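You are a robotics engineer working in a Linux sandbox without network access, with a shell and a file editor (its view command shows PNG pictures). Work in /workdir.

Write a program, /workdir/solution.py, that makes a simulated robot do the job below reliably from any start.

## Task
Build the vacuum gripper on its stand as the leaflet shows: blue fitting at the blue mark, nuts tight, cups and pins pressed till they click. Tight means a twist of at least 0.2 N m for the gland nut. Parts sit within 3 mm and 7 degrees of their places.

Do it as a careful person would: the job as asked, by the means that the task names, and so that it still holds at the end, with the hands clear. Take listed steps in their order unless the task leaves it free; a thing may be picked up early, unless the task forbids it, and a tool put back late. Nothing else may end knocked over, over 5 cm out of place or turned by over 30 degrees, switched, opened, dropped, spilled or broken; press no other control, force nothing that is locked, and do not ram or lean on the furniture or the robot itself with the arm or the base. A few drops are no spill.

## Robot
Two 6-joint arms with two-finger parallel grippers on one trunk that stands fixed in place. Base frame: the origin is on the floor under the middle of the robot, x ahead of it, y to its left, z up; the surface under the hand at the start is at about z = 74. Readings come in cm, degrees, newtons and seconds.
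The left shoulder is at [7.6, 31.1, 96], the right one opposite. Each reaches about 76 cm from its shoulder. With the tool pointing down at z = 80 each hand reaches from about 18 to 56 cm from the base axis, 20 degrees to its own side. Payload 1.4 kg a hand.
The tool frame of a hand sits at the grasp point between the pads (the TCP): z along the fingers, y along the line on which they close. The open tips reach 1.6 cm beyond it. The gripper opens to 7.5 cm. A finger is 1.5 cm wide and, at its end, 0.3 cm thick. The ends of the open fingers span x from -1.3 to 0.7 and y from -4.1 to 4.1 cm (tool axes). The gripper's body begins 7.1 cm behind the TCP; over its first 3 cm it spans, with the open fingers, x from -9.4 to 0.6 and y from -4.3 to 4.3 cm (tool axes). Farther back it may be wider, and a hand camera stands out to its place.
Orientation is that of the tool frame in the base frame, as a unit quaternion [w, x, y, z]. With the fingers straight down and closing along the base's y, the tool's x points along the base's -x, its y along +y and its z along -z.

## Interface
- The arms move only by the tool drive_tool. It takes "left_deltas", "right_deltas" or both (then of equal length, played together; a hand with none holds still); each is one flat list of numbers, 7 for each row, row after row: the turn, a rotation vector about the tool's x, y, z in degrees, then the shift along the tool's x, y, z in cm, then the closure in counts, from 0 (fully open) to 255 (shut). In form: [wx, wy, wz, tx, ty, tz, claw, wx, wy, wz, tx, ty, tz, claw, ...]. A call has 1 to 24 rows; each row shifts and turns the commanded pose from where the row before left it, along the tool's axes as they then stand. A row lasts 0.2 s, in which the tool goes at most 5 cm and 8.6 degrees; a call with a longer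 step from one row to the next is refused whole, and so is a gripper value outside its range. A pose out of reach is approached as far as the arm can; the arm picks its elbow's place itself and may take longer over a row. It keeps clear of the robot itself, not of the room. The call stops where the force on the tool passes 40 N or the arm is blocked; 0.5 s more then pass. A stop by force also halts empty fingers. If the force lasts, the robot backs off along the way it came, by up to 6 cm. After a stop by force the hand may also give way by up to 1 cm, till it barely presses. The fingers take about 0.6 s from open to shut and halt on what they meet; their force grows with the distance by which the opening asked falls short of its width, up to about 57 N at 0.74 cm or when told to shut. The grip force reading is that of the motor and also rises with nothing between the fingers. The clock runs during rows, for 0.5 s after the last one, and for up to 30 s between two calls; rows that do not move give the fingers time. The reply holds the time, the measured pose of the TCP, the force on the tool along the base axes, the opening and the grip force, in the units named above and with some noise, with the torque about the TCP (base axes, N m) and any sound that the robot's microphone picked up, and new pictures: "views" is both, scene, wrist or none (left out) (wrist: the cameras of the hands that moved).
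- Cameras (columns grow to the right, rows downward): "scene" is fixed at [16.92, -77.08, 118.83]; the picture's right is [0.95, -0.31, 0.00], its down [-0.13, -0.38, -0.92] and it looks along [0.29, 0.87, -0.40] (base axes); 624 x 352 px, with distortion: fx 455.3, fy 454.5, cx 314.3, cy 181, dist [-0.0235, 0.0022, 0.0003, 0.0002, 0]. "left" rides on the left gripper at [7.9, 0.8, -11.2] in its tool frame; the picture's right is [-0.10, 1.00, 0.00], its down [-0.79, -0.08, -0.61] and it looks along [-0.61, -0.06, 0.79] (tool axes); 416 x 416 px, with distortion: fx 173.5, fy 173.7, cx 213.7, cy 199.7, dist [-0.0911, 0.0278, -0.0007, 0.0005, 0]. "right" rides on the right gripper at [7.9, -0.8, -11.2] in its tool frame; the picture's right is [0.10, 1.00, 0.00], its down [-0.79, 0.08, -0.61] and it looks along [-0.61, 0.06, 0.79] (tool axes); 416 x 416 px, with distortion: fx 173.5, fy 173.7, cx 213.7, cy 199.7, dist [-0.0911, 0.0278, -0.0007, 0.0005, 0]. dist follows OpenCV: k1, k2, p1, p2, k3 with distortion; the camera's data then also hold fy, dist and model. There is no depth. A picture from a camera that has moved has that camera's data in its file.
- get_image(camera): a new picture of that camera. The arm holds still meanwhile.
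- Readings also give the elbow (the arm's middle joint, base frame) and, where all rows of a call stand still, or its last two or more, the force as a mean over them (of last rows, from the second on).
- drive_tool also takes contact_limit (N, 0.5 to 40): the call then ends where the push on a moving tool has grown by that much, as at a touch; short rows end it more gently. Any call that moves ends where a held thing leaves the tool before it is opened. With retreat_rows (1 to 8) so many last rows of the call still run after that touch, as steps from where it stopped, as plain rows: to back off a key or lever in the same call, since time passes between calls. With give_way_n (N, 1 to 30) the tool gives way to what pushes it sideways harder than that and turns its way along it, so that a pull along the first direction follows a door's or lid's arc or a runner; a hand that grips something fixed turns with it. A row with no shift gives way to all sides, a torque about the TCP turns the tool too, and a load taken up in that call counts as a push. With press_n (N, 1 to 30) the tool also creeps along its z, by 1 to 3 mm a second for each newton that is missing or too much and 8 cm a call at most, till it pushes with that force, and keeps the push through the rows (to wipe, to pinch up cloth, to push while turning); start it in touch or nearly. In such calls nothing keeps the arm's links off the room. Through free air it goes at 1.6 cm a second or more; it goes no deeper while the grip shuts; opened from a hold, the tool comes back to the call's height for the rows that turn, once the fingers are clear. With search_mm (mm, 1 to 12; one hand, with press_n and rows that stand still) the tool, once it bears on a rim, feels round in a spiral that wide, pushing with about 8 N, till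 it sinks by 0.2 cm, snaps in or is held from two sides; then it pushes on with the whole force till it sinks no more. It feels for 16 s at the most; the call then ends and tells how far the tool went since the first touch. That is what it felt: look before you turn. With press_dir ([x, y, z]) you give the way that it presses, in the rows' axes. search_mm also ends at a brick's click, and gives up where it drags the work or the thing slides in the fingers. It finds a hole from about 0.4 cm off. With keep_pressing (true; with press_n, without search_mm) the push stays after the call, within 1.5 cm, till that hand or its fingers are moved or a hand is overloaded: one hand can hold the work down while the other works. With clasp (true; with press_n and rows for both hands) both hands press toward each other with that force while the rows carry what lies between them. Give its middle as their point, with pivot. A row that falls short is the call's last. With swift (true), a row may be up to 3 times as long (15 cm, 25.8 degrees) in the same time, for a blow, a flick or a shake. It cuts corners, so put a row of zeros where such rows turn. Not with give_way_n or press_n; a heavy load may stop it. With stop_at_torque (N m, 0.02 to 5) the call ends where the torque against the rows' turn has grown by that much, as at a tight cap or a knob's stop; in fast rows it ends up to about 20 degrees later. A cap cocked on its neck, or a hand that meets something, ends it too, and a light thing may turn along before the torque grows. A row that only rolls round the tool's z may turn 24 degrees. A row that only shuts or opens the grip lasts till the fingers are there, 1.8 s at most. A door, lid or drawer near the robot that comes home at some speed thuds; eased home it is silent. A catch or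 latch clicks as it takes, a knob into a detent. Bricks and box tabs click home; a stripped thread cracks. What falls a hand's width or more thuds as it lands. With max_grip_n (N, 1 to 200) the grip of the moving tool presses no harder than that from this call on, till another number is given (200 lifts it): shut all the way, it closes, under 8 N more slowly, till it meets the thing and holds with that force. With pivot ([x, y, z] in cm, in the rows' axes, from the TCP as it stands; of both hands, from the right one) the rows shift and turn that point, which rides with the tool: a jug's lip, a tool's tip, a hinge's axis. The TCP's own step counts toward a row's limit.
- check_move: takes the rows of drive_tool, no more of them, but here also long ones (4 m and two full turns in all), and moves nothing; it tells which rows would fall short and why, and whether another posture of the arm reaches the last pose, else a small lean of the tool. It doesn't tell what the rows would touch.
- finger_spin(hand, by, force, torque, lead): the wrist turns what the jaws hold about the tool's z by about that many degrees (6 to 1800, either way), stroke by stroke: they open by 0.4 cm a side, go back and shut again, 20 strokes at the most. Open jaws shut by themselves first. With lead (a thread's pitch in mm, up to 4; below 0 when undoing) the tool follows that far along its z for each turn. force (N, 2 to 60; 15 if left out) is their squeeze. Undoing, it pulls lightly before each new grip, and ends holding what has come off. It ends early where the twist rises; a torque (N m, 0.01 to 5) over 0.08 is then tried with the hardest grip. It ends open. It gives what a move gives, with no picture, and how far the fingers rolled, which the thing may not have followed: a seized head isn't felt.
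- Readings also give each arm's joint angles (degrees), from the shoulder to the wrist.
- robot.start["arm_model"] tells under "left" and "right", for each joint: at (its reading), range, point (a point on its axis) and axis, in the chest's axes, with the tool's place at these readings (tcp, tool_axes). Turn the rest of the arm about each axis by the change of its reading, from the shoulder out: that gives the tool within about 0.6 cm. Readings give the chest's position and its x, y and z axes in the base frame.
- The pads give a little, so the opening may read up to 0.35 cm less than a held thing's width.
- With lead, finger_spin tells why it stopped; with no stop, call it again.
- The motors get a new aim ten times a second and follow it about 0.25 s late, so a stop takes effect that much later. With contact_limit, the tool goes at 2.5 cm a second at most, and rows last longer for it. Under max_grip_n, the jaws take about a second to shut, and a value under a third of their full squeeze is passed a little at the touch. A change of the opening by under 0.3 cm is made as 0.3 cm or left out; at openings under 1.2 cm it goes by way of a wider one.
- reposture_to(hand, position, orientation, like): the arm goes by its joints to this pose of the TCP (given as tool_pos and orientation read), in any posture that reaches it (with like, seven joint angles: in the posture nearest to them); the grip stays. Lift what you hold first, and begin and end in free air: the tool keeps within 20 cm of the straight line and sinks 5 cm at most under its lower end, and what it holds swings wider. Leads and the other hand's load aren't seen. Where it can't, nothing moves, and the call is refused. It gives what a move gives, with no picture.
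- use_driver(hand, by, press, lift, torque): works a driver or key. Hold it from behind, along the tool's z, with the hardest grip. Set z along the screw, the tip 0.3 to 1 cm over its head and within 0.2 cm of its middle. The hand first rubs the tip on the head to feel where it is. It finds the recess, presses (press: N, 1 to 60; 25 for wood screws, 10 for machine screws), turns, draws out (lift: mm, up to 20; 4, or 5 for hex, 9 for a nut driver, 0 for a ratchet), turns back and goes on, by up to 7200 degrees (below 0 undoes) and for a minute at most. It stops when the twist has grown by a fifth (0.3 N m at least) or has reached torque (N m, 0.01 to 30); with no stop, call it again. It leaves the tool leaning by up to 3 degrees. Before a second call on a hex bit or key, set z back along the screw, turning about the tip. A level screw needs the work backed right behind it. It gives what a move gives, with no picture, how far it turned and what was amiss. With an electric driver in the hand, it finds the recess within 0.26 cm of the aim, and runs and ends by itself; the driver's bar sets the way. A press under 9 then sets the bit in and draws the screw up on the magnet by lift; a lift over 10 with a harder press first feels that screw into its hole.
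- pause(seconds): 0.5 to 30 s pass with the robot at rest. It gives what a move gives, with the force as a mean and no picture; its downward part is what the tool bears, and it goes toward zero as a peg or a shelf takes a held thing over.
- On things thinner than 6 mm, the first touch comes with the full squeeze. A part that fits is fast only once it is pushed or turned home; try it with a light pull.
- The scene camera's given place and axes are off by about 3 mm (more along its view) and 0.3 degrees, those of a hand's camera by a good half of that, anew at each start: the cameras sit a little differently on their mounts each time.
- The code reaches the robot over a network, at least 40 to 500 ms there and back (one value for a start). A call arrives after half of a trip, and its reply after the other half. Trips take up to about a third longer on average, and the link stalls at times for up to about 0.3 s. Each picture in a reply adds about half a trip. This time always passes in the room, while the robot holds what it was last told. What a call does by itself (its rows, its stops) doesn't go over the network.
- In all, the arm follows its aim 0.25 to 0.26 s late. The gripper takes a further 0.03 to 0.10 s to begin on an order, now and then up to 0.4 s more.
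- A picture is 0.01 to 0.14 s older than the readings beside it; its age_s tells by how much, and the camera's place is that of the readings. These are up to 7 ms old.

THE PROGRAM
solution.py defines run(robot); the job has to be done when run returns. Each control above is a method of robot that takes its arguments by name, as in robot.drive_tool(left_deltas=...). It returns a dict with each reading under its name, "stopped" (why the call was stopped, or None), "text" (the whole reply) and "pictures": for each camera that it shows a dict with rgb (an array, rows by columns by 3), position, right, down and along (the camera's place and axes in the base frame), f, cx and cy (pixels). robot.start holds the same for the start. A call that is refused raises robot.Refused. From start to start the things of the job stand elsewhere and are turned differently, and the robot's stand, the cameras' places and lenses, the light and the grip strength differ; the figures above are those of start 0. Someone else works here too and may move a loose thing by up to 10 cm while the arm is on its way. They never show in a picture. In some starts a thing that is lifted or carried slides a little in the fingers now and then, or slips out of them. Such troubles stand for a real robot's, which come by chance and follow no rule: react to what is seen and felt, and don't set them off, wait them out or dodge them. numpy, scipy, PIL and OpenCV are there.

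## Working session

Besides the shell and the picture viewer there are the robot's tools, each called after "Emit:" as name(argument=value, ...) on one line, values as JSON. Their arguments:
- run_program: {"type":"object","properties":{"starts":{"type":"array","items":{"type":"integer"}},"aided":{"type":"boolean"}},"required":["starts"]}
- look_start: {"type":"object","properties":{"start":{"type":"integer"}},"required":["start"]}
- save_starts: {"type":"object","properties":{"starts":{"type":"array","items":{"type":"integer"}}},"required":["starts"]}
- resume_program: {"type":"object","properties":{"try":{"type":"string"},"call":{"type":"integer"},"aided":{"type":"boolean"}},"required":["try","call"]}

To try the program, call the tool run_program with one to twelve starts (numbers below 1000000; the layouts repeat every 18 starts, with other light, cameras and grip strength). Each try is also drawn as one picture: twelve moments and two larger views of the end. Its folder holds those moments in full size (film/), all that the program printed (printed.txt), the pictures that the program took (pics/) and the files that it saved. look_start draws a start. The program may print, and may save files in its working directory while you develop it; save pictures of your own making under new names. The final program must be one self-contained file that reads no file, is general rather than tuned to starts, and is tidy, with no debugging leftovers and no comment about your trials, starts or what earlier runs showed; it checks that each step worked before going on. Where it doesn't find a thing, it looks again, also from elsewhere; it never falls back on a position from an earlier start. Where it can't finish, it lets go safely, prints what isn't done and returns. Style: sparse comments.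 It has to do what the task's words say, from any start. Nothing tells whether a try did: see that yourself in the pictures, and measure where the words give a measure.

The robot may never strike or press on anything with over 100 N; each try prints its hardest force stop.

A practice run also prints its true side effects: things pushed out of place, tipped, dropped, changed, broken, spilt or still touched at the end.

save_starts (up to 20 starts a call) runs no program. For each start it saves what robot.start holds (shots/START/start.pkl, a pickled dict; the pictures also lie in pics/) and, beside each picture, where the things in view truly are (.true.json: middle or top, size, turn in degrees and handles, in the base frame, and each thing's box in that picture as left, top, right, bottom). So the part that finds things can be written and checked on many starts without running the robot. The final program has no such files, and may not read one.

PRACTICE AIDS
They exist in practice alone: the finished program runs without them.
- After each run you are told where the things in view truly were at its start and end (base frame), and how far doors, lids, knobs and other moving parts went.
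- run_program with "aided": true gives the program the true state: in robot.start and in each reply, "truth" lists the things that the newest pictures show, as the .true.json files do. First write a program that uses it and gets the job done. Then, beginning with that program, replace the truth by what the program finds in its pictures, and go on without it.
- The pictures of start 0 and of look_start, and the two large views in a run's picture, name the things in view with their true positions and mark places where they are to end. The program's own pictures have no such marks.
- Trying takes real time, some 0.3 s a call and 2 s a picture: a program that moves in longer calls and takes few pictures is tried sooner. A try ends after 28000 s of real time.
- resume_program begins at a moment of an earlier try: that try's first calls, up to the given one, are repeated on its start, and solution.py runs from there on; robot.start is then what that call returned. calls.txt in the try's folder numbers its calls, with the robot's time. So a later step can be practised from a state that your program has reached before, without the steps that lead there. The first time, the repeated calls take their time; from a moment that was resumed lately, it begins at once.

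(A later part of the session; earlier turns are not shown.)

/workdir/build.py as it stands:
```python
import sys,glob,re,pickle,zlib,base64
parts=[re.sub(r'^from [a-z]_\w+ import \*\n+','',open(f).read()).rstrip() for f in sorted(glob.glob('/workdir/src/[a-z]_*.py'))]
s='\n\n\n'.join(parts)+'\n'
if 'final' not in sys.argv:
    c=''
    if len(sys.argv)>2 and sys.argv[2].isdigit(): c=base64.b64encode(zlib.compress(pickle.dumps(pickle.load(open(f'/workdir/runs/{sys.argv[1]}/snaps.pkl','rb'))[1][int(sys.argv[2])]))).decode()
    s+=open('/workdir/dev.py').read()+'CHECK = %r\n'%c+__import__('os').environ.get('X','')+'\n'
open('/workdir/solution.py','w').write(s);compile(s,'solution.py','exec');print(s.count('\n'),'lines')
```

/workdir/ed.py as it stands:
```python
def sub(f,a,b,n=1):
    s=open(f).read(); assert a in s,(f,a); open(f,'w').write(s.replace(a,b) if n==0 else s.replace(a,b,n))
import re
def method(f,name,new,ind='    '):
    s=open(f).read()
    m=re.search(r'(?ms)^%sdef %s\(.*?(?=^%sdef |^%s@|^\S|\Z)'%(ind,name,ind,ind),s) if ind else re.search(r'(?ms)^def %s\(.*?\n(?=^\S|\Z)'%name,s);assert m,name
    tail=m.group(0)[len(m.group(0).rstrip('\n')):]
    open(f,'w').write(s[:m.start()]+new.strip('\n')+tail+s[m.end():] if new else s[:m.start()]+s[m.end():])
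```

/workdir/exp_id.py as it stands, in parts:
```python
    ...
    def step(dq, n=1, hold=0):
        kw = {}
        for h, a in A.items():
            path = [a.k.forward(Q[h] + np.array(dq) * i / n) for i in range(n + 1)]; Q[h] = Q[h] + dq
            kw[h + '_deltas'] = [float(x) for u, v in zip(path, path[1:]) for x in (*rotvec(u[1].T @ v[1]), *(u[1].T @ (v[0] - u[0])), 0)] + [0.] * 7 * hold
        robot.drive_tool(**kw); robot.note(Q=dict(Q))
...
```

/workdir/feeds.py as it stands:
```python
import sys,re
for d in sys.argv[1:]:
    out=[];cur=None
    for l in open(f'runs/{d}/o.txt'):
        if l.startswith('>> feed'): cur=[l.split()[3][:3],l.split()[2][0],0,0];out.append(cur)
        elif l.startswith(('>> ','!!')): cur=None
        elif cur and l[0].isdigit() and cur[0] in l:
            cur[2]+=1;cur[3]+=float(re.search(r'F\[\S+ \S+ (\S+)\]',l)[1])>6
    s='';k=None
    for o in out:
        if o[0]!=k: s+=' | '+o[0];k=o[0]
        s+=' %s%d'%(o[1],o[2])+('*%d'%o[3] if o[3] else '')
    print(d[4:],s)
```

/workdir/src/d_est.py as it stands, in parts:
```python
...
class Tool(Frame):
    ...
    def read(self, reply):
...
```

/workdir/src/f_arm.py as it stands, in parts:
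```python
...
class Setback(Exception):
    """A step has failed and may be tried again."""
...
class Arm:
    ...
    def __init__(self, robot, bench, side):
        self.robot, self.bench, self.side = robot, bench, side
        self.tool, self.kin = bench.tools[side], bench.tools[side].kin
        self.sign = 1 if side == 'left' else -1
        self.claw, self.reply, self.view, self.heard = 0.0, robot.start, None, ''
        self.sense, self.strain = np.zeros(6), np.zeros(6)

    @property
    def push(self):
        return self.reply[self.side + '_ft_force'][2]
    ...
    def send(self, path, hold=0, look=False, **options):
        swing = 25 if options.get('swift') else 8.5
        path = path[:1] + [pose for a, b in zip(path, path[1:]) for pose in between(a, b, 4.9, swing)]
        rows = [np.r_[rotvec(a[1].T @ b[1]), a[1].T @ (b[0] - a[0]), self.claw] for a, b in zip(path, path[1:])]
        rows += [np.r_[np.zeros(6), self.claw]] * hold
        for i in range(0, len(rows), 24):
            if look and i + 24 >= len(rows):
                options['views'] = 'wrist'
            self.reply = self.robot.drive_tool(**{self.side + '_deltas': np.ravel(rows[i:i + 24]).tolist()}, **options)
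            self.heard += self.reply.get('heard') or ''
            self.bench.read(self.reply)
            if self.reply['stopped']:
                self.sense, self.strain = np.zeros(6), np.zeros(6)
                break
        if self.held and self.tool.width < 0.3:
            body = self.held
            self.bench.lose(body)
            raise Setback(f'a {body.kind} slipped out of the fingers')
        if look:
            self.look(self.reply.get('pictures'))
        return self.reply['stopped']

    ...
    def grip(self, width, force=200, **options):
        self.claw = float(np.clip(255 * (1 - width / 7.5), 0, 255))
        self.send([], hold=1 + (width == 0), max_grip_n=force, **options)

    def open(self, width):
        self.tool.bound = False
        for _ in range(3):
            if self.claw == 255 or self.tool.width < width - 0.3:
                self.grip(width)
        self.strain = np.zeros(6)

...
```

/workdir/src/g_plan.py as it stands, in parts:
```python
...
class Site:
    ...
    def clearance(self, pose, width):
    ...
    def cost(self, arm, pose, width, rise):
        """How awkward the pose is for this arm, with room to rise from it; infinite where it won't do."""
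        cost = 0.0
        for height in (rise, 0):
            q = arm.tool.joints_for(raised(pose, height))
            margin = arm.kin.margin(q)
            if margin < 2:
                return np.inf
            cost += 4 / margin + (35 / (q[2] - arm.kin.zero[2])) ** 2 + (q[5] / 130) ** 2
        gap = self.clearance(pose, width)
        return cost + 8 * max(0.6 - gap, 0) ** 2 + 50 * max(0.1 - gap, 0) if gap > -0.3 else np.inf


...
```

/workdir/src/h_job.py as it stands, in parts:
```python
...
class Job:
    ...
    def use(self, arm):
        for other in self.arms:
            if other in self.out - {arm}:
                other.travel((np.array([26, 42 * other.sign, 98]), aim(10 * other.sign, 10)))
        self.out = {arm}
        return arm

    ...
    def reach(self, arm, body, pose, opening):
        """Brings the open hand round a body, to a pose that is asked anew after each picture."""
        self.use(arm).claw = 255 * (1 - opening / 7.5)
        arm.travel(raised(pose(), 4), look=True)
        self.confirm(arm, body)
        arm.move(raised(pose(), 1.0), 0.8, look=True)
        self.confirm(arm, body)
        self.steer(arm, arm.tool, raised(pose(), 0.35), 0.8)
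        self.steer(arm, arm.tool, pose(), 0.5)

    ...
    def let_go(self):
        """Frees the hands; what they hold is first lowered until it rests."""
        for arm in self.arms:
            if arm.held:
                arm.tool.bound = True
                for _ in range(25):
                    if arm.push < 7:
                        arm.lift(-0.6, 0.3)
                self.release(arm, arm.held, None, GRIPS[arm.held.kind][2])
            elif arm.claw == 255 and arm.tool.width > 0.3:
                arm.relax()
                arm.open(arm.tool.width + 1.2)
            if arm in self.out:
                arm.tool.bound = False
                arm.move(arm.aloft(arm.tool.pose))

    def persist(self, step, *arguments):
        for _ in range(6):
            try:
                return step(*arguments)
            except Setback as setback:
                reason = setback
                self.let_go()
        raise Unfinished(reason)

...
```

```bash
cd /workdir; python - <<'E'
s=open('ed.py').read()
s="def P(f): return f if '.' in f else '/workdir/src/'+f+'.py'\n"+s.replace("    s=open(f).read()","    f=P(f);s=open(f).read()")
open('ed.py','w').write(s)
E
python - <<'E'
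from ed import *
sub('f_arm','''            if self.reply['stopped']:
                self.sense, self.strain = np.zeros(6), np.zeros(6)
                break
''','''            if self.reply['stopped'] or 'out of reach' in self.reply['text']:
                self.sense, self.strain = np.zeros(6), np.zeros(6)
                if not self.reply['stopped']:
                    raise Setback('a place is out of reach')
                break
''')
sub('f_arm','''        self.sense, self.strain = np.zeros(6), np.zeros(6)

    @property
    def push''','''        self.sense, self.strain, self.setbacks = np.zeros(6), np.zeros(6), []

    @property
    def push''')
sub('g_plan','''        gap = self.clearance(pose, width)
''','''        cost += sum(np.exp(-np.square((q - failed) / 35).sum()) for failed in arm.setbacks[1:]) * 2
        gap = self.clearance(pose, width)
''')
sub('h_job','''        for _ in range(6):
            try:
                return step(*arguments)
            except Setback as setback:
                reason = setback
''','''        for arm in self.arms:
            arm.setbacks = []
        for _ in range(6):
            try:
                return step(*arguments)
            except Setback as setback:
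                reason = setback
                for arm in self.out:
                    arm.setbacks.append(arm.tool.q)
''')
sub('h_job','''        self.use(arm).claw = 255 * (1 - opening / 7.5)
''','''        if self.use(arm).tool.width > opening + 2:
            arm.grip(opening)
        arm.claw = 255 * (1 - opening / 7.5)
''')
E
X='STEPS=[s for s in STEPS if s[0]!="twist"]' python build.py
```

```text
1567 lines
```

Emit:
run_program(starts=[39,40,41,42,44,45,47,48,49,51,52,53], aided=true)

```text
start 39: the program ran to its end; ended at 975 s after 537 calls; force stops 0; side effects: none; picture: runs/016_start39/film.png
truly, at the start (base frame, cm): gripper manifold middle [32.0, 3.7, 75.5], turned 48.0 degrees; cup stem middle [45.1, 25.9, 77.3], turned -105.0 degrees; bronze filter middle [35.4, 24.3, 76.4], turned -105.0 degrees; cup stem middle [44.1, 22.0, 77.3], turned -105.0 degrees; bronze filter middle [34.4, 20.5, 76.4], turned -105.0 degrees; cup stem middle [43.1, 18.1, 77.3], turned -105.0 degrees; gland nut middle [51.7, -23.0, 75.5], turned -94.0 degrees; suction cup middle [57.5, -23.4, 75.8], turned -94.0 degrees; gland nut middle [51.4, -27.8, 75.5], turned -94.0 degrees; suction cup middle [57.1, -28.2, 75.8], turned -94.0 degrees; gland nut middle [51.0, -32.6, 75.5], turned -94.0 degrees; suction cup middle [56.8, -33.0, 75.8], turned -94.0 degrees; gland nut middle [50.6, -37.3, 75.5], turned -94.0 degrees; suction cup middle [56.4, -37.8, 75.8], turned -94.0 degrees; centring pin middle [40.8, 27.0, 77.1], turned -105.0 degrees; centring pin middle [39.8, 23.2, 77.1], turned -105.0 degrees
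truly, at the end (base frame, cm): gripper manifold middle [45.9, -2.5, 78.1], turned -90.0 degrees; cup stem middle [46.8, 6.8, 81.1], turned -128.0 degrees; cup stem middle [46.8, 0.6, 81.1], turned -125.0 degrees; cup stem middle [46.8, -5.5, 81.1], turned -124.0 degrees; cup stem middle [46.8, -11.7, 81.1], turned -140.0 degrees; gland nut middle [46.8, 6.8, 80.1], turned -60.0 degrees; suction cup middle [46.8, 6.8, 84.0], turned -64.0 degrees; gland nut middle [46.8, 0.6, 80.1], turned -72.0 degrees; suction cup middle [46.8, 0.6, 84.0], turned -63.0 degrees; gland nut middle [46.8, -5.5, 80.1], turned -75.0 degrees; suction cup middle [46.8, -5.5, 84.0], turned -73.0 degrees; gland nut middle [46.8, -11.7, 80.1], turned -83.0 degrees; suction cup middle [60.7, -17.5, 74.7], turned -107.0 degrees; centring pin middle [46.8, 3.7, 80.0], turned -104.0 degrees; centring pin middle [46.8, -8.6, 80.0], turned -104.0 degrees; red plug middle [29.0, 49.2, 74.6], turned 177.0 degrees
Not done: cup 9.23 a cup is gone

start 40: the program ran to its end; ended at 1060 s after 619 calls; force stops 0; side effects: none; picture: runs/016_start40/film.png
truly, at the start (base frame, cm): gripper manifold middle [23.7, 8.6, 75.5], turned 85.0 degrees; bronze filter middle [22.4, 36.5, 76.4], turned -91.0 degrees; cup stem middle [31.4, 36.4, 77.3], turned -91.0 degrees; bronze filter middle [22.4, 32.5, 76.4], turned -91.0 degrees; cup stem middle [31.4, 32.4, 77.3], turned -91.0 degrees; bronze filter middle [22.3, 28.5, 76.4], turned -91.0 degrees; cup stem middle [31.3, 28.4, 77.3], turned -91.0 degrees; bronze filter middle [22.3, 24.5, 76.4], turned -91.0 degrees; cup stem middle [31.3, 24.4, 77.3], turned -91.0 degrees; gland nut middle [40.1, -13.6, 75.5], turned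 -97.0 degrees; suction cup middle [45.8, -14.3, 75.8], turned -97.0 degrees; gland nut middle [39.5, -18.3, 75.5], turned -97.0 degrees; suction cup middle [45.2, -19.1, 75.8], turned -97.0 degrees; gland nut middle [38.9, -23.1, 75.5], turned -97.0 degrees; suction cup middle [44.6, -23.8, 75.8], turned -97.0 degrees; gland nut middle [38.3, -27.9, 75.5], turned -97.0 degrees
truly, at the end (base frame, cm): gripper manifold middle [41.0, 7.5, 78.1], turned -90.0 degrees; cup stem middle [41.8, 16.7, 81.1], turned -100.0 degrees; cup stem middle [41.9, 10.5, 81.1], turned -112.0 degrees; cup stem middle [41.8, 4.4, 81.1], turned -117.0 degrees; cup stem middle [41.9, -1.8, 81.1], turned -118.0 degrees; gland nut middle [41.8, 16.7, 80.1], turned -69.0 degrees; suction cup middle [41.8, 16.7, 84.0], turned -68.0 degrees; gland nut middle [41.8, 10.5, 80.1], turned -67.0 degrees; suction cup middle [41.9, 10.5, 84.0], turned -64.0 degrees; gland nut middle [41.8, 4.4, 80.1], turned -77.0 degrees; suction cup middle [52.9, -6.4, 74.7], turned -132.0 degrees; gland nut middle [41.8, -1.8, 80.1], turned -78.0 degrees; suction cup middle [42.3, -27.9, 75.5], turned -97.0 degrees; centring pin middle [41.8, 13.6, 79.9], turned -149.0 degrees; centring pin middle [41.8, 1.3, 79.9], turned -129.0 degrees; stem rack middle [26.9, 30.4, 74.9], turned -91.0 degrees
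Not done: cup 3.08 a cup is gone
Not done: cup 9.23 a cup is gone

start 41: the program ran to its end; ended at 1001 s after 603 calls; force stops 0; side effects: none; picture: runs/016_start41/film.png
truly, at the start (base frame, cm): gripper manifold middle [25.1, 4.5, 75.5], turned -60.0 degrees; bronze filter middle [34.2, 40.3, 76.4], turned -109.0 degrees; cup stem middle [42.7, 37.4, 77.3], turned -109.0 degrees; bronze filter middle [32.9, 36.5, 76.4], turned -109.0 degrees; cup stem middle [41.4, 33.6, 77.3], turned -109.0 degrees; bronze filter middle [31.6, 32.7, 76.4], turned -109.0 degrees; cup stem middle [40.1, 29.8, 77.3], turned -109.0 degrees; bronze filter middle [30.3, 28.9, 76.4], turned -109.0 degrees; cup stem middle [38.8, 26.0, 77.3], turned -109.0 degrees; gland nut middle [36.7, -18.3, 75.5], turned -76.0 degrees; suction cup middle [42.4, -16.9, 75.8], turned -76.0 degrees; gland nut middle [37.9, -22.9, 75.5], turned -76.0 degrees; suction cup middle [43.5, -21.6, 75.8], turned -76.0 degrees; gland nut middle [39.0, -27.6, 75.5], turned -76.0 degrees; suction cup middle [44.6, -26.2, 75.8], turned -76.0 degrees; gland nut middle [40.1, -32.3, 75.5], turned -76.0 degrees
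truly, at the end (base frame, cm): gripper manifold middle [40.9, 2.5, 78.1], turned -90.0 degrees; cup stem middle [41.8, 11.7, 81.1], turned -127.0 degrees; cup stem middle [41.8, 5.5, 81.1], turned -127.0 degrees; cup stem middle [41.8, -0.6, 81.1], turned -127.0 degrees; cup stem middle [41.7, -6.8, 81.1], turned -137.0 degrees; gland nut middle [41.8, 11.7, 80.1], turned -48.0 degrees; suction cup middle [41.8, 11.7, 84.0], turned -46.0 degrees; gland nut middle [41.8, 5.5, 80.1], turned -48.0 degrees; suction cup middle [41.8, 5.5, 84.0], turned -48.0 degrees; gland nut middle [41.8, -0.6, 80.1], turned -55.0 degrees; suction cup middle [54.3, -4.3, 74.7], turned -95.0 degrees; gland nut middle [41.8, -6.8, 80.1], turned -58.0 degrees; suction cup middle [41.8, -0.6, 84.0], turned -53.0 degrees; centring pin middle [41.8, 8.6, 79.9], turned -107.0 degrees; centring pin middle [41.8, -3.7, 79.9], turned -98.0 degrees; stem rack middle [36.6, 33.1, 74.9], turned -109.0 degrees
Not done: cup 9.23 a cup is gone

start 42: the program ran to its end; ended at 883 s after 470 calls; force stops 0; side effects: none; picture: runs/016_start42/film.png
truly, at the start (base frame, cm): gripper manifold middle [31.0, -8.0, 75.5], turned 93.0 degrees; bronze filter middle [41.2, 34.5, 76.4], turned -128.0 degrees; cup stem middle [48.3, 29.0, 77.3], turned -128.0 degrees; bronze filter middle [38.7, 31.4, 76.4], turned -128.0 degrees; cup stem middle [45.8, 25.8, 77.3], turned -128.0 degrees; bronze filter middle [36.3, 28.2, 76.4], turned -128.0 degrees; cup stem middle [43.3, 22.7, 77.3], turned -128.0 degrees; bronze filter middle [33.8, 25.1, 76.4], turned -128.0 degrees; cup stem middle [40.9, 19.5, 77.3], turned -128.0 degrees; gland nut middle [49.6, -21.9, 75.5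], turned -97.0 degrees; suction cup middle [55.3, -22.6, 75.8], turned -97.0 degrees; gland nut middle [48.9, -26.6, 75.5], turned -97.0 degrees; suction cup middle [54.7, -27.4, 75.8], turned -97.0 degrees; gland nut middle [48.3, -31.4, 75.5], turned -97.0 degrees; suction cup middle [54.1, -32.1, 75.8], turned -97.0 degrees; gland nut middle [47.7, -36.1, 75.5], turned -97.0 degrees
truly, at the end (base frame, cm): gripper manifold middle [50.9, -2.5, 78.1], turned -90.0 degrees; cup stem middle [51.9, 6.8, 81.1], turned -147.0 degrees; cup stem middle [51.8, 0.6, 81.1], turned -150.0 degrees; cup stem middle [51.8, -5.5, 81.1], turned -153.0 degrees; cup stem middle [51.8, -11.7, 81.1], turned -161.0 degrees; gland nut middle [51.8, 6.8, 80.1], turned -68.0 degrees; suction cup middle [51.9, 6.8, 84.0], turned -67.0 degrees; gland nut middle [51.8, 0.6, 80.1], turned -63.0 degrees; suction cup middle [51.8, 0.6, 84.0], turned -68.0 degrees; gland nut middle [51.8, -5.5, 80.1], turned -75.0 degrees; suction cup middle [51.8, -5.5, 84.0], turned -78.0 degrees; gland nut middle [51.8, -11.7, 80.1], turned -79.0 degrees; suction cup middle [51.8, -11.7, 84.0], turned -79.0 degrees; centring pin middle [51.8, 3.7, 79.9], turned -127.0 degrees; centring pin middle [51.8, -8.6, 79.9], turned -137.0 degrees; red plug middle [34.0, 49.2, 74.6], turned 177.0 degrees

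start 44: the program ran to its end; ended at 742 s after 401 calls; force stops 0; side effects: none; picture: runs/016_start44/film.png
truly, at the start (base frame, cm): gripper manifold middle [31.7, 1.2, 75.5], turned 100.0 degrees; bronze filter middle [33.7, 29.7, 76.4], turned -93.0 degrees; cup stem middle [42.7, 29.3, 77.3], turned -93.0 degrees; bronze filter middle [33.5, 25.7, 76.4], turned -93.0 degrees; cup stem middle [42.5, 25.3, 77.3], turned -93.0 degrees; bronze filter middle [33.4, 21.7, 76.4], turned -93.0 degrees; cup stem middle [42.4, 21.3, 77.3], turned -93.0 degrees; cup stem middle [42.2, 17.3, 77.3], turned -93.0 degrees; gland nut middle [53.0, -23.6, 75.5], turned -90.0 degrees; suction cup middle [58.8, -23.6, 75.8], turned -90.0 degrees; gland nut middle [53.1, -28.4, 75.5], turned -90.0 degrees; suction cup middle [58.9, -28.4, 75.8], turned -90.0 degrees; gland nut middle [53.1, -33.2, 75.5], turned -90.0 degrees; suction cup middle [58.9, -33.2, 75.8], turned -90.0 degrees; gland nut middle [53.1, -38.0, 75.5], turned -90.0 degrees; suction cup middle [58.9, -38.0, 75.8], turned -90.0 degrees
truly, at the end (base frame, cm): gripper manifold middle [51.0, -2.5, 78.1], turned -90.0 degrees; cup stem middle [51.9, 6.7, 81.1], turned -117.0 degrees; cup stem middle [51.9, 0.6, 81.1], turned -125.0 degrees; cup stem middle [51.9, -5.6, 81.1], turned -125.0 degrees; cup stem middle [51.9, -11.7, 81.1], turned -119.0 degrees; gland nut middle [51.8, 6.7, 80.1], turned -60.0 degrees; suction cup middle [51.9, 6.7, 84.0], turned -59.0 degrees; gland nut middle [51.8, 0.6, 80.1], turned -59.0 degrees; suction cup middle [51.9, 0.6, 84.0], turned -59.0 degrees; gland nut middle [51.8, -5.6, 80.1], turned -70.0 degrees; suction cup middle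 [51.9, -5.6, 84.0], turned -70.0 degrees; gland nut middle [51.9, -11.7, 80.1], turned -68.0 degrees; suction cup middle [51.8, -11.7, 84.0], turned -68.0 degrees; centring pin middle [51.9, 3.7, 79.9], turned -83.0 degrees; centring pin middle [51.9, -8.6, 79.9], turned -143.0 degrees; white plug middle [30.3, 50.4, 74.6], turned 177.0 degrees

start 45: the program ran to its end; ended at 527 s after 300 calls; force stops 0; side effects: none; picture: runs/016_start45/film.png
truly, at the start (base frame, cm): gripper manifold middle [31.3, 8.5, 75.5], turned -59.0 degrees; bronze filter middle [33.9, 42.5, 76.4], turned -123.0 degrees; cup stem middle [41.5, 37.6, 77.3], turned -123.0 degrees; bronze filter middle [31.7, 39.1, 76.4], turned -123.0 degrees; cup stem middle [39.3, 34.2, 77.3], turned -123.0 degrees; bronze filter middle [29.6, 35.7, 76.4], turned -123.0 degrees; cup stem middle [37.1, 30.8, 77.3], turned -123.0 degrees; bronze filter middle [27.4, 32.4, 76.4], turned -123.0 degrees; cup stem middle [34.9, 27.5, 77.3], turned -123.0 degrees; gland nut middle [28.0, -15.0, 75.5], turned -58.0 degrees; suction cup middle [32.9, -11.9, 75.8], turned -58.0 degrees; gland nut middle [30.5, -19.1, 75.5], turned -58.0 degrees; suction cup middle [35.4, -16.0, 75.8], turned -58.0 degrees; gland nut middle [33.1, -23.2, 75.5], turned -58.0 degrees; suction cup middle [38.0, -20.1, 75.8], turned -58.0 degrees; gland nut middle [35.6, -27.2, 75.5], turned -58.0 degrees
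truly, at the end (base frame, cm): gripper manifold middle [46.0, 7.5, 78.1], turned -90.0 degrees; cup stem middle [46.8, 16.7, 81.1], turned -123.0 degrees; cup stem middle [46.8, 10.6, 81.1], turned -147.0 degrees; cup stem middle [46.8, 4.4, 81.1], turned -147.0 degrees; cup stem middle [36.3, -3.0, 74.6], turned -73.0 degrees; gland nut middle [28.0, -15.0, 75.5], turned -58.0 degrees; suction cup middle [32.9, -11.9, 75.8], turned -58.0 degrees; gland nut middle [30.5, -19.1, 75.5], turned -58.0 degrees; suction cup middle [35.4, -16.0, 75.8], turned -58.0 degrees; gland nut middle [33.1, -23.2, 75.5], turned -58.0 degrees; suction cup middle [38.0, -20.1, 75.8], turned -58.0 degrees; gland nut middle [35.6, -27.2, 75.5], turned -58.0 degrees; suction cup middle [40.5, -24.2, 75.8], turned -58.0 degrees; centring pin middle [35.5, 36.6, 77.1], turned -123.0 degrees; centring pin middle [33.3, 33.3, 77.1], turned -123.0 degrees; cup board middle [34.2, -19.6, 74.7], turned -58.0 degrees
 run
    try: _run(rec)
         ~~~~^^^^^
  File "solution.py", line 1479, in run
    Job(robot).run()
    ~~~~~~~~~~~~~~^^
  File "solution.py", line 1470, in run
    self.fitted[kind, x] = self.persist(self.tighten, x) if kind == 'twist' else self.persist(self.fit, kind, x)
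                                                                                 ~~~~~~~~~~~~^^^^^^^^^^^^^^^^^^^
  File "solution.py", line 1454, in persist
    return step(*arguments)
  File "solution.py", line 1547, in g
    try: return f(j, *a, **k)
                ~^^^^^^^^^^^^
  File "solution.py", line 1380, in fit
    self.find(part)
    ~~~~~~~~~^^^^^^
  File "solution.py", line 1222, in find
    self.scout(*lookout)
    ~~~~~~~~~~^^^^^^^^^^
  File "solution.py", line 1547, in g
    try: return f(j, *a, **k)
                ~^^^^^^^^^^^^
  File "solution.py", line 1200, in scout
    (self.bench.acquire if body in self.bench.large else self.bench.recover)(arm.view, body)
    ~~~~~~~~~~~~~~~~~~~~~~~~~~~~~~~~~~~~~~~~~~~~~~~~~~~~~~~~~~~~~~~~~~~~~~~~^^^^^^^^^^^^^^^^
  File "solution.py", line 829, in recover
    options = [o for patch in self.strays(view, part) if len(patch) < 2500 for o in self.explain(view, part, patch)[:3]]
                              ~~~~~~~~~~~^^^^^^^^^^^^
  File "solution.py", line 790, in strays
    uv = np.argwhere(view.shades[SHADES[MATERIALS[part.solids[0].material]]])[:, ::-1]
                                 ~~~~~~^^^^^^^^^^^^^^^^^^^^^^^^^^^^^^^^^^^^
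KeyError: 'mirror'

start 47: the program ran to its end; ended at 1465 s after 840 calls; force stops 0; side effects: none; picture: runs/016_start47/film.png
truly, at the start (base frame, cm): gripper manifold middle [29.3, 17.0, 75.5], turned -70.0 degrees; bronze filter middle [49.4, 28.5, 76.4], turned -119.0 degrees; cup stem middle [57.3, 24.1, 77.3], turned -119.0 degrees; bronze filter middle [47.5, 25.0, 76.4], turned -119.0 degrees; cup stem middle [55.4, 20.6, 77.3], turned -119.0 degrees; bronze filter middle [45.6, 21.5, 76.4], turned -119.0 degrees; cup stem middle [53.4, 17.1, 77.3], turned -119.0 degrees; bronze filter middle [43.6, 18.0, 76.4], turned -119.0 degrees; cup stem middle [51.5, 13.6, 77.3], turned -119.0 degrees; gland nut middle [32.2, -20.0, 75.5], turned -71.0 degrees; suction cup middle [37.7, -18.1, 75.8], turned -71.0 degrees; gland nut middle [33.7, -24.5, 75.5], turned -71.0 degrees; suction cup middle [39.2, -22.6, 75.8], turned -71.0 degrees; gland nut middle [35.3, -29.0, 75.5], turned -71.0 degrees; suction cup middle [40.8, -27.2, 75.8], turned -71.0 degrees; gland nut middle [36.8, -33.6, 75.5], turned -71.0 degrees
truly, at the end (base frame, cm): gripper manifold middle [46.0, -2.5, 78.1], turned -90.0 degrees; cup stem middle [46.9, 0.6, 81.1], turned -122.0 degrees; cup stem middle [46.9, -5.6, 81.1], turned -147.0 degrees; cup stem middle [46.9, -11.7, 81.1], turned -146.0 degrees; gland nut middle [46.8, 6.7, 80.1], turned -92.0 degrees; suction cup middle [46.9, 6.7, 84.0], turned -46.0 degrees; gland nut middle [46.8, 0.6, 80.1], turned -52.0 degrees; suction cup middle [46.9, 0.6, 84.0], turned -44.0 degrees; gland nut middle [46.9, -5.6, 80.1], turned -49.0 degrees; suction cup middle [43.1, -28.5, 75.5], turned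 -127.0 degrees; gland nut middle [46.9, -11.7, 80.1], turned -55.0 degrees; suction cup middle [50.4, -18.1, 74.7], turned 4.0 degrees; centring pin middle [46.8, 3.7, 79.9], turned -111.0 degrees; centring pin middle [46.9, -8.6, 79.9], turned -128.0 degrees; cup board middle [37.3, -25.7, 74.7], turned -73.0 degrees; stem rack middle [50.5, 20.9, 74.9], turned -120.0 degrees
Not done: cup 3.08 a cup is gone
Not done: cup 9.23 a cup does not go in

start 48: the program ran to its end; ended at 1287 s after 791 calls; force stops 0; side effects: none; picture: runs/016_start48/film.png
truly, at the start (base frame, cm): gripper manifold middle [37.0, -5.0, 75.6], turned 69.0 degrees; bronze filter middle [43.9, 31.8, 76.4], turned -93.0 degrees; cup stem middle [52.9, 31.3, 77.3], turned -93.0 degrees; bronze filter middle [43.6, 27.9, 76.4], turned -93.0 degrees; cup stem middle [52.6, 27.3, 77.3], turned -93.0 degrees; bronze filter middle [43.4, 23.9, 76.4], turned -93.0 degrees; cup stem middle [52.4, 23.3, 77.3], turned -93.0 degrees; bronze filter middle [43.2, 19.9, 76.4], turned -93.0 degrees; cup stem middle [52.2, 19.4, 77.3], turned -93.0 degrees; gland nut middle [39.1, -21.1, 75.5], turned -112.0 degrees; suction cup middle [44.5, -23.3, 75.8], turned -112.0 degrees; gland nut middle [37.3, -25.6, 75.5], turned -112.0 degrees; suction cup middle [42.7, -27.7, 75.8], turned -112.0 degrees; gland nut middle [35.5, -30.0, 75.5], turned -112.0 degrees; suction cup middle [40.9, -32.2, 75.8], turned -112.0 degrees; gland nut middle [33.7, -34.5, 75.5], turned -112.0 degrees
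truly, at the end (base frame, cm): gripper manifold middle [46.0, -2.5, 78.1], turned -90.0 degrees; cup stem middle [46.9, 6.7, 81.1], turned -116.0 degrees; cup stem middle [46.8, 0.6, 81.1], turned -114.0 degrees; cup stem middle [46.8, -5.6, 81.1], turned -119.0 degrees; cup stem middle [46.8, -11.7, 81.1], turned -124.0 degrees; gland nut middle [46.8, 6.7, 80.1], turned -81.0 degrees; suction cup middle [46.9, 6.7, 84.0], turned -91.0 degrees; gland nut middle [46.8, 0.6, 80.1], turned -91.0 degrees; suction cup middle [46.8, 0.6, 84.0], turned -80.0 degrees; gland nut middle [46.8, -5.6, 80.1], turned -93.0 degrees; suction cup middle [44.3, -40.6, 74.7], turned 114.0 degrees; gland nut middle [46.8, -11.7, 80.1], turned -90.0 degrees; suction cup middle [60.2, 2.6, 75.0], turned 47.0 degrees; centring pin middle [46.9, 3.6, 79.9], turned -93.0 degrees; centring pin middle [46.8, -8.6, 80.0], turned -103.0 degrees; cup board middle [39.1, -28.9, 74.7], turned -113.0 degrees
Not done: cup 3.08 a cup is gone
Not done: cup 9.23 a cup is gone

start 49: the program ran to its end; ended at 971 s after 546 calls; force stops 0; side effects: none; picture: runs/016_start49/film.png
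truly, at the start (base frame, cm): gripper manifold middle [29.5, -1.2, 75.5], turned 90.0 degrees; bronze filter middle [21.2, 33.6, 76.4], turned -85.0 degrees; cup stem middle [30.2, 34.3, 77.3], turned -85.0 degrees; bronze filter middle [21.6, 29.6, 76.4], turned -85.0 degrees; cup stem middle [30.6, 30.3, 77.3], turned -85.0 degrees; bronze filter middle [21.9, 25.6, 76.4], turned -85.0 degrees; cup stem middle [30.9, 26.4, 77.3], turned -85.0 degrees; bronze filter middle [22.3, 21.6, 76.4], turned -85.0 degrees; cup stem middle [31.2, 22.4, 77.3], turned -85.0 degrees; gland nut middle [37.3, -18.1, 75.5], turned -69.0 degrees; suction cup middle [42.7, -16.0, 75.8], turned -69.0 degrees; gland nut middle [39.0, -22.6, 75.5], turned -69.0 degrees; suction cup middle [44.4, -20.5, 75.8], turned -69.0 degrees; gland nut middle [40.7, -27.0, 75.5], turned -69.0 degrees; suction cup middle [46.1, -25.0, 75.8], turned -69.0 degrees; gland nut middle [42.4, -31.5, 75.5], turned -69.0 degrees
truly, at the end (base frame, cm): gripper manifold middle [41.0, 2.5, 78.1], turned -90.0 degrees; cup stem middle [41.8, 11.7, 81.1], turned -139.0 degrees; cup stem middle [41.9, 5.6, 81.1], turned -151.0 degrees; cup stem middle [41.9, -0.5, 81.1], turned -60.0 degrees; cup stem middle [41.8, -6.7, 81.1], turned -62.0 degrees; gland nut middle [41.9, 11.7, 80.1], turned -40.0 degrees; suction cup middle [41.8, 11.8, 84.0], turned -38.0 degrees; gland nut middle [41.8, 5.6, 80.1], turned -48.0 degrees; suction cup middle [41.9, 5.6, 84.1], turned -48.0 degrees; gland nut middle [41.9, -0.5, 80.1], turned -49.0 degrees; suction cup middle [41.9, -0.5, 84.0], turned -58.0 degrees; gland nut middle [41.8, -6.7, 80.1], turned -48.0 degrees; suction cup middle [49.4, 3.8, 74.7],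 turned 6.0 degrees; centring pin middle [41.9, 8.7, 79.9], turned -155.0 degrees; centring pin middle [41.8, -3.6, 79.9], turned -5.0 degrees; red plug middle [24.0, 54.2, 74.6], turned 177.0 degrees
Not done: cup 9.23 the fingers miss a cup

start 51: the program ran to its end; ended at 885 s after 486 calls; force stops 0; side effects: none; picture: runs/016_start51/film.png
truly, at the start (base frame, cm): gripper manifold middle [60.6, 12.3, 75.5], turned 93.0 degrees; bronze filter middle [40.4, 46.6, 76.4], turned -98.0 degrees; cup stem middle [49.3, 45.4, 77.3], turned -98.0 degrees; bronze filter middle [39.9, 42.7, 76.4], turned -98.0 degrees; cup stem middle [48.8, 41.5, 77.3], turned -98.0 degrees; cup stem middle [48.3, 37.5, 77.3], turned -98.0 degrees; cup stem middle [47.7, 33.5, 77.3], turned -98.0 degrees; gland nut middle [35.4, -6.8, 75.5], turned -62.0 degrees; suction cup middle [40.5, -4.1, 75.8], turned -62.0 degrees; gland nut middle [37.7, -11.0, 75.5], turned -62.0 degrees; suction cup middle [42.8, -8.3, 75.8], turned -62.0 degrees; gland nut middle [39.9, -15.3, 75.5], turned -62.0 degrees; suction cup middle [45.0, -12.6, 75.8], turned -62.0 degrees; gland nut middle [42.1, -19.5, 75.5], turned -62.0 degrees; suction cup middle [47.3, -16.8, 75.8], turned -62.0 degrees; centring pin middle [44.3, 42.1, 77.1], turned -98.0 degrees
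truly, at the end (base frame, cm): gripper manifold middle [51.0, 12.5, 78.1], turned -90.0 degrees; cup stem middle [51.8, 21.7, 81.1], turned -121.0 degrees; cup stem middle [51.8, 15.5, 81.1], turned -120.0 degrees; cup stem middle [51.8, 9.4, 81.1], turned -122.0 degrees; cup stem middle [51.8, 3.3, 81.1], turned -123.0 degrees; gland nut middle [51.8, 21.7, 80.1], turned -40.0 degrees; suction cup middle [51.8, 21.7, 84.0], turned -40.0 degrees; gland nut middle [51.8, 15.6, 80.1], turned -32.0 degrees; suction cup middle [51.8, 15.5, 84.0], turned -40.0 degrees; gland nut middle [51.8, 9.4, 80.1], turned -41.0 degrees; suction cup middle [51.8, 9.4, 84.0], turned -40.0 degrees; gland nut middle [51.8, 3.3, 80.1], turned -42.0 degrees; suction cup middle [51.8, 3.3, 84.0], turned -44.0 degrees; centring pin middle [51.8, 18.6, 79.9], turned -106.0 degrees; centring pin middle [51.8, 6.3, 79.9], turned -110.0 degrees; stem rack middle [44.1, 40.1, 74.9], turned -98.0 degrees

start 52: the program ran to its end; ended at 804 s after 486 calls; force stops 0; side effects: none; picture: runs/016_start52/film.png
truly, at the start (base frame, cm): gripper manifold middle [40.9, 8.8, 75.5], turned -101.0 degrees; bronze filter middle [43.7, 45.3, 76.4], turned -74.0 degrees; cup stem middle [52.4, 47.8, 77.3], turned -74.0 degrees; bronze filter middle [44.8, 41.4, 76.4], turned -74.0 degrees; cup stem middle [53.5, 44.0, 77.3], turned -74.0 degrees; bronze filter middle [46.0, 37.6, 76.4], turned -74.0 degrees; cup stem middle [54.6, 40.1, 77.3], turned -74.0 degrees; cup stem middle [55.7, 36.3, 77.3], turned -74.0 degrees; gland nut middle [36.3, -9.1, 75.5], turned -85.0 degrees; suction cup middle [42.0, -8.6, 75.8], turned -85.0 degrees; gland nut middle [36.7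, -13.9, 75.5], turned -85.0 degrees; suction cup middle [42.4, -13.4, 75.8], turned -85.0 degrees; gland nut middle [37.1, -18.6, 75.5], turned -85.0 degrees; suction cup middle [42.9, -18.1, 75.8], turned -85.0 degrees; gland nut middle [37.5, -23.4, 75.5], turned -85.0 degrees; suction cup middle [43.3, -22.9, 75.8], turned -85.0 degrees
truly, at the end (base frame, cm): gripper manifold middle [51.0, 12.6, 78.1], turned -90.0 degrees; cup stem middle [51.8, 21.8, 81.1], turned -95.0 degrees; cup stem middle [51.8, 15.6, 81.1], turned -101.0 degrees; cup stem middle [51.8, 9.5, 81.1], turned -101.0 degrees; cup stem middle [51.9, 3.3, 81.1], turned -101.0 degrees; gland nut middle [51.8, 21.8, 80.1], turned -66.0 degrees; suction cup middle [51.8, 21.8, 84.0], turned -65.0 degrees; gland nut middle [51.8, 15.6, 80.1], turned -55.0 degrees; suction cup middle [51.8, 15.6, 84.0], turned -55.0 degrees; gland nut middle [51.8, 9.5, 80.1], turned -43.0 degrees; suction cup middle [51.8, 9.5, 84.0], turned -46.0 degrees; gland nut middle [51.8, 3.3, 80.1], turned -56.0 degrees; suction cup middle [51.8, 3.3, 84.0], turned -60.0 degrees; centring pin middle [51.9, 18.7, 79.9], turned -84.0 degrees; centring pin middle [51.8, 6.4, 79.9], turned -85.0 degrees; stem rack middle [49.8, 40.7, 74.9], turned -74.0 degrees

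start 53: the program ran to its end; ended at 966 s after 529 calls; force stops 0; side effects: none; picture: runs/016_start53/film.png
truly, at the start (base frame, cm): gripper manifold middle [26.2, -1.6, 75.5], turned 46.0 degrees; bronze filter middle [38.7, 24.8, 76.4], turned -89.0 degrees; cup stem middle [47.7, 25.0, 77.3], turned -89.0 degrees; bronze filter middle [38.8, 20.8, 76.4], turned -89.0 degrees; cup stem middle [47.8, 21.0, 77.3], turned -89.0 degrees; bronze filter middle [38.9, 16.8, 76.4], turned -89.0 degrees; cup stem middle [47.9, 17.0, 77.3], turned -89.0 degrees; bronze filter middle [39.0, 12.8, 76.4], turned -89.0 degrees; cup stem middle [48.0, 13.0, 77.3], turned -89.0 degrees; gland nut middle [34.6, -26.2, 75.5], turned -108.0 degrees; suction cup middle [40.1, -28.0, 75.8], turned -108.0 degrees; gland nut middle [33.1, -30.8, 75.5], turned -108.0 degrees; suction cup middle [38.6, -32.6, 75.8], turned -108.0 degrees; gland nut middle [31.6, -35.4, 75.5], turned -108.0 degrees; suction cup middle [37.1, -37.2, 75.8], turned -108.0 degrees; gland nut middle [30.1, -39.9, 75.5], turned -108.0 degrees
truly, at the end (base frame, cm): gripper manifold middle [40.9, -7.5, 78.1], turned -90.0 degrees; cup stem middle [41.8, 1.7, 81.1], turned -106.0 degrees; cup stem middle [41.7, -4.4, 81.1], turned -106.0 degrees; cup stem middle [41.8, -10.6, 81.1], turned -122.0 degrees; cup stem middle [41.8, -16.7, 81.1], turned -125.0 degrees; gland nut middle [41.8, 1.7, 80.1], turned -89.0 degrees; gland nut middle [41.8, -4.4, 80.1], turned -86.0 degrees; suction cup middle [41.7, -4.4, 84.0], turned -84.0 degrees; gland nut middle [41.8, -10.6, 80.1], turned -99.0 degrees; suction cup middle [36.1, -38.1, 75.5], turned -131.0 degrees; gland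 nut middle [41.8, -16.7, 80.1], turned -55.0 degrees; suction cup middle [54.5, -15.0, 74.7], turned 29.0 degrees; centring pin middle [41.8, -1.3, 79.9], turned -77.0 degrees; centring pin middle [41.8, -13.6, 79.9], turned -107.0 degrees; cup board middle [35.2, -33.9, 74.7], turned -109.0 degrees; stem rack middle [43.4, 19.0, 74.9], turned -88.0 degrees
Not done: cup 3.08 a cup is gone
Not done: cup 9.23 a cup is gone
```

```bash
cd /workdir; for d in runs/016_*; do echo == $d $(grep '^END' $d/o.txt | cut -c1-10); grep '^!!' $d/o.txt | sed 's/!! //; s/Setback //' | cut -c1-60 | head -7 | tr '\n' ';'; echo; done; python feeds.py $(cd runs; ls -d 016_*) | sed 's/ [lr]\([0-9]\)/ \1/g' | cut -c1-330
```

```text
== runs/016_start39 END 1633s
take a filter is gone @81;take a filter is gone @88;take a filter is gone @93;take a cup is gone @330;take a cup is gone @335;fit a cup does not go in @475;take a cup is gone @483;
== runs/016_start40 END 1772s
take a cup is gone @392;take a cup is gone @394;take a cup is gone @399;take a cup is gone @403;fit a cup does not go in @537;take a cup is gone @546;take a cup is gone @552;
== runs/016_start41 END 1825s
take a cup is gone @318;take the fingers miss a cup @345;fit a cup does not go in @526;take a cup is gone @539;take a cup is gone @546;take a cup is gone @553;take a cup is gone @560;
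== runs/016_start42 END 1467s
fit a nut slipped out of the fingers @303;
== runs/016_start44 END 1224s
take a filter is gone @79;
== runs/016_start45 END 875s m
fit a stem does not go in @288;take a stem is gone @298;scout KeyError 'mirror' @300;
== runs/016_start47 END 2582s
take a cup is gone @354;take a cup is gone @356;take the fingers miss a cup @364;take a cup is gone @368;fit a cup does not go in @623;take a cup is gone @636;take a cup is gone @639;
== runs/016_start48 END 2225s
mount a manifold does not go in @190;take a cup is gone @554;take a cup is gone @556;take a cup is gone @560;fit a cup does not go in @695;take a cup is gone @704;take a cup is gone @714;
== runs/016_start49 END 1794s
take a cup is gone @326;fit a cup does not go in @454;take a cup is gone @463;take a cup is gone @470;take a cup is gone @477;take the fingers miss a cup @486;
== runs/016_start51 END 1480s

== runs/016_start52 END 1410s
take a nut slipped out of the fingers @297;
== runs/016_start53 END 1587s
take a cup is gone @300;take a cup is gone @302;fit a cup does not go in @434;take a cup is gone @442;take a cup is gone @449;take a cup is gone @453;take a cup is gone @463;
start39  | man 6 | fil 5 8*1 5 4 | ste 6 6 9*1 7 | nut 10 12 11 12 | cup 6*1 6*2 7*1 6*2 10*1 7*1 7*1 11*1 8*2 7*1 11*1 8*1 7*1 7*1 7*1 8*1 7*1 8*2 | pin 6*1 8*1
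start40  | man 6 | fil 6*1 7*1 8*1 7*1 8*1 7*1 7*1 7*1 5 6*1 | ste 6 6 6 6 | nut 12 12 11 11 | cup 7*1 7*1 7*1 7*1 7*1 7*1 7*1 6*2 6*2 7*1 8*1 8*2 8*1 7*2 7*1 8*2 7*1 8*2 7*2 7*1 7*1 7*1 7*1 | pin 5 6*1
start41  | man 5 | fil 8*1 6*1 8*2 8 | ste 6 6 6 6 | nut 12*1 11 11 11 | cup 7*1 8*1 10*2 6*2 6*2 6*2 8*2 7*1 8*1 8*1 7*1 8*1 7*1 7*1 7*1 8*1 6*2 5 5 6 | pin 6*2 6*1
start42  | man 8 9*2 6 | fil 9*2 6*1 7 9*1 7 8*1 8*2 7*2 | ste 7 6 7 6 | nut 12 12*1 13 11 | cup 9*1 6*2 8 10*2 7*1 6*2 | pin 5 8*1
start44  | man 6 | fil 6*1 5 5 8*1 | ste 6 6 6 6 | nut 12 11 12 14*1 | cup 6*1 7*1 6*1 8*1 6*1 6*2 | pin 7*1 6*2
start45  | man 7 | fil 8*1 6 6*1 6 | ste 7*1 6 6 10*2 8*1 7*1 7*2 10*2 8*1 11*1 8*1 9*1 9*1 9*1 7*1 9*2 8*1
start47  | man 9*2 6 | fil 7*1 8*1 9*2 7*1 6*1 8*1 8*1 7*1 5 6 | ste 6 6 6 7 | nut 12*1 14 12 13 | cup 6*2 6*2 6*1 6 9 6 5 4 8 5 5 7 10*1 10*1 10 10*1 7*1 7*1 10*1 7*1 7*2 7*2 7*1 7*1 9*2 7*1 7*1 7*1 6*1 8*1 | pin 6 6*1
start48  | man 11*3 11*2 9*2 12*2 10*2 13*1 12*2 12*2 10*2 8*1 8*1 10*1 11*2 9*1 9*2 9*2 7 | fil 6*1 6*1 9*2 11*2 | ste 10 6 6 7*1 | nut 13 13 12 13*1 | cup 9*2 9*1 8*1 7*2 7*1 6*2 11*1 8*1 8*1 8*2 7*2 8*2 7*1 8*1 7*1 8*1 7*1 6*1 7*2 7*1 | pin 6*1 7*1
start49  | man 5 | fil 5 7*1 5 5 | ste 7*1 7 6 5 | nut 10 11 12 11 | cup 8*1 9*1 6*2 6*1 6*2 6*1 9*1 8*2 7*1 7*1 7*2 6*1 6*1 10*1 6*1 7*2 7*2 7*2 6*1 | pin 7*1 6*1 5 6*1
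start51  | man 8*1 | fil 8*2 9*2 7*1 8*1 10*1 9*1 7*1 7*1 7*1 7*1 8*1 6*1 6*1 5 | ste 6 6 6 6 | nut 11 11 12 11 | cup 7*1 6*2 7*1 6*1 7*1 6*2 | pin 6*1 9*1 7
start52  | man 9 | fil 5 6*1 5 7*1 9*2 7*1 8*1 7*1 8*2 8*2 7*1 | ste 6 6 7 8 | nut 11 11 12 11 | cup 8*1 7*2 9*1 6*2 8*1 6*2 8*1 7*1 | pin 7*1 6*1 6*1
start53  | man 6 | fil 5 6*1 6 6*1 | ste 6 6 6 6 | nut 13 11 12 11 | cup 6*2 9*1 6*2 7*1 9*1 7*1 7*1 8*2 7*1 7*1 8*1 7*1 8*1 8*1 7*1 8*2 7*1 | pin 6*1 5
```

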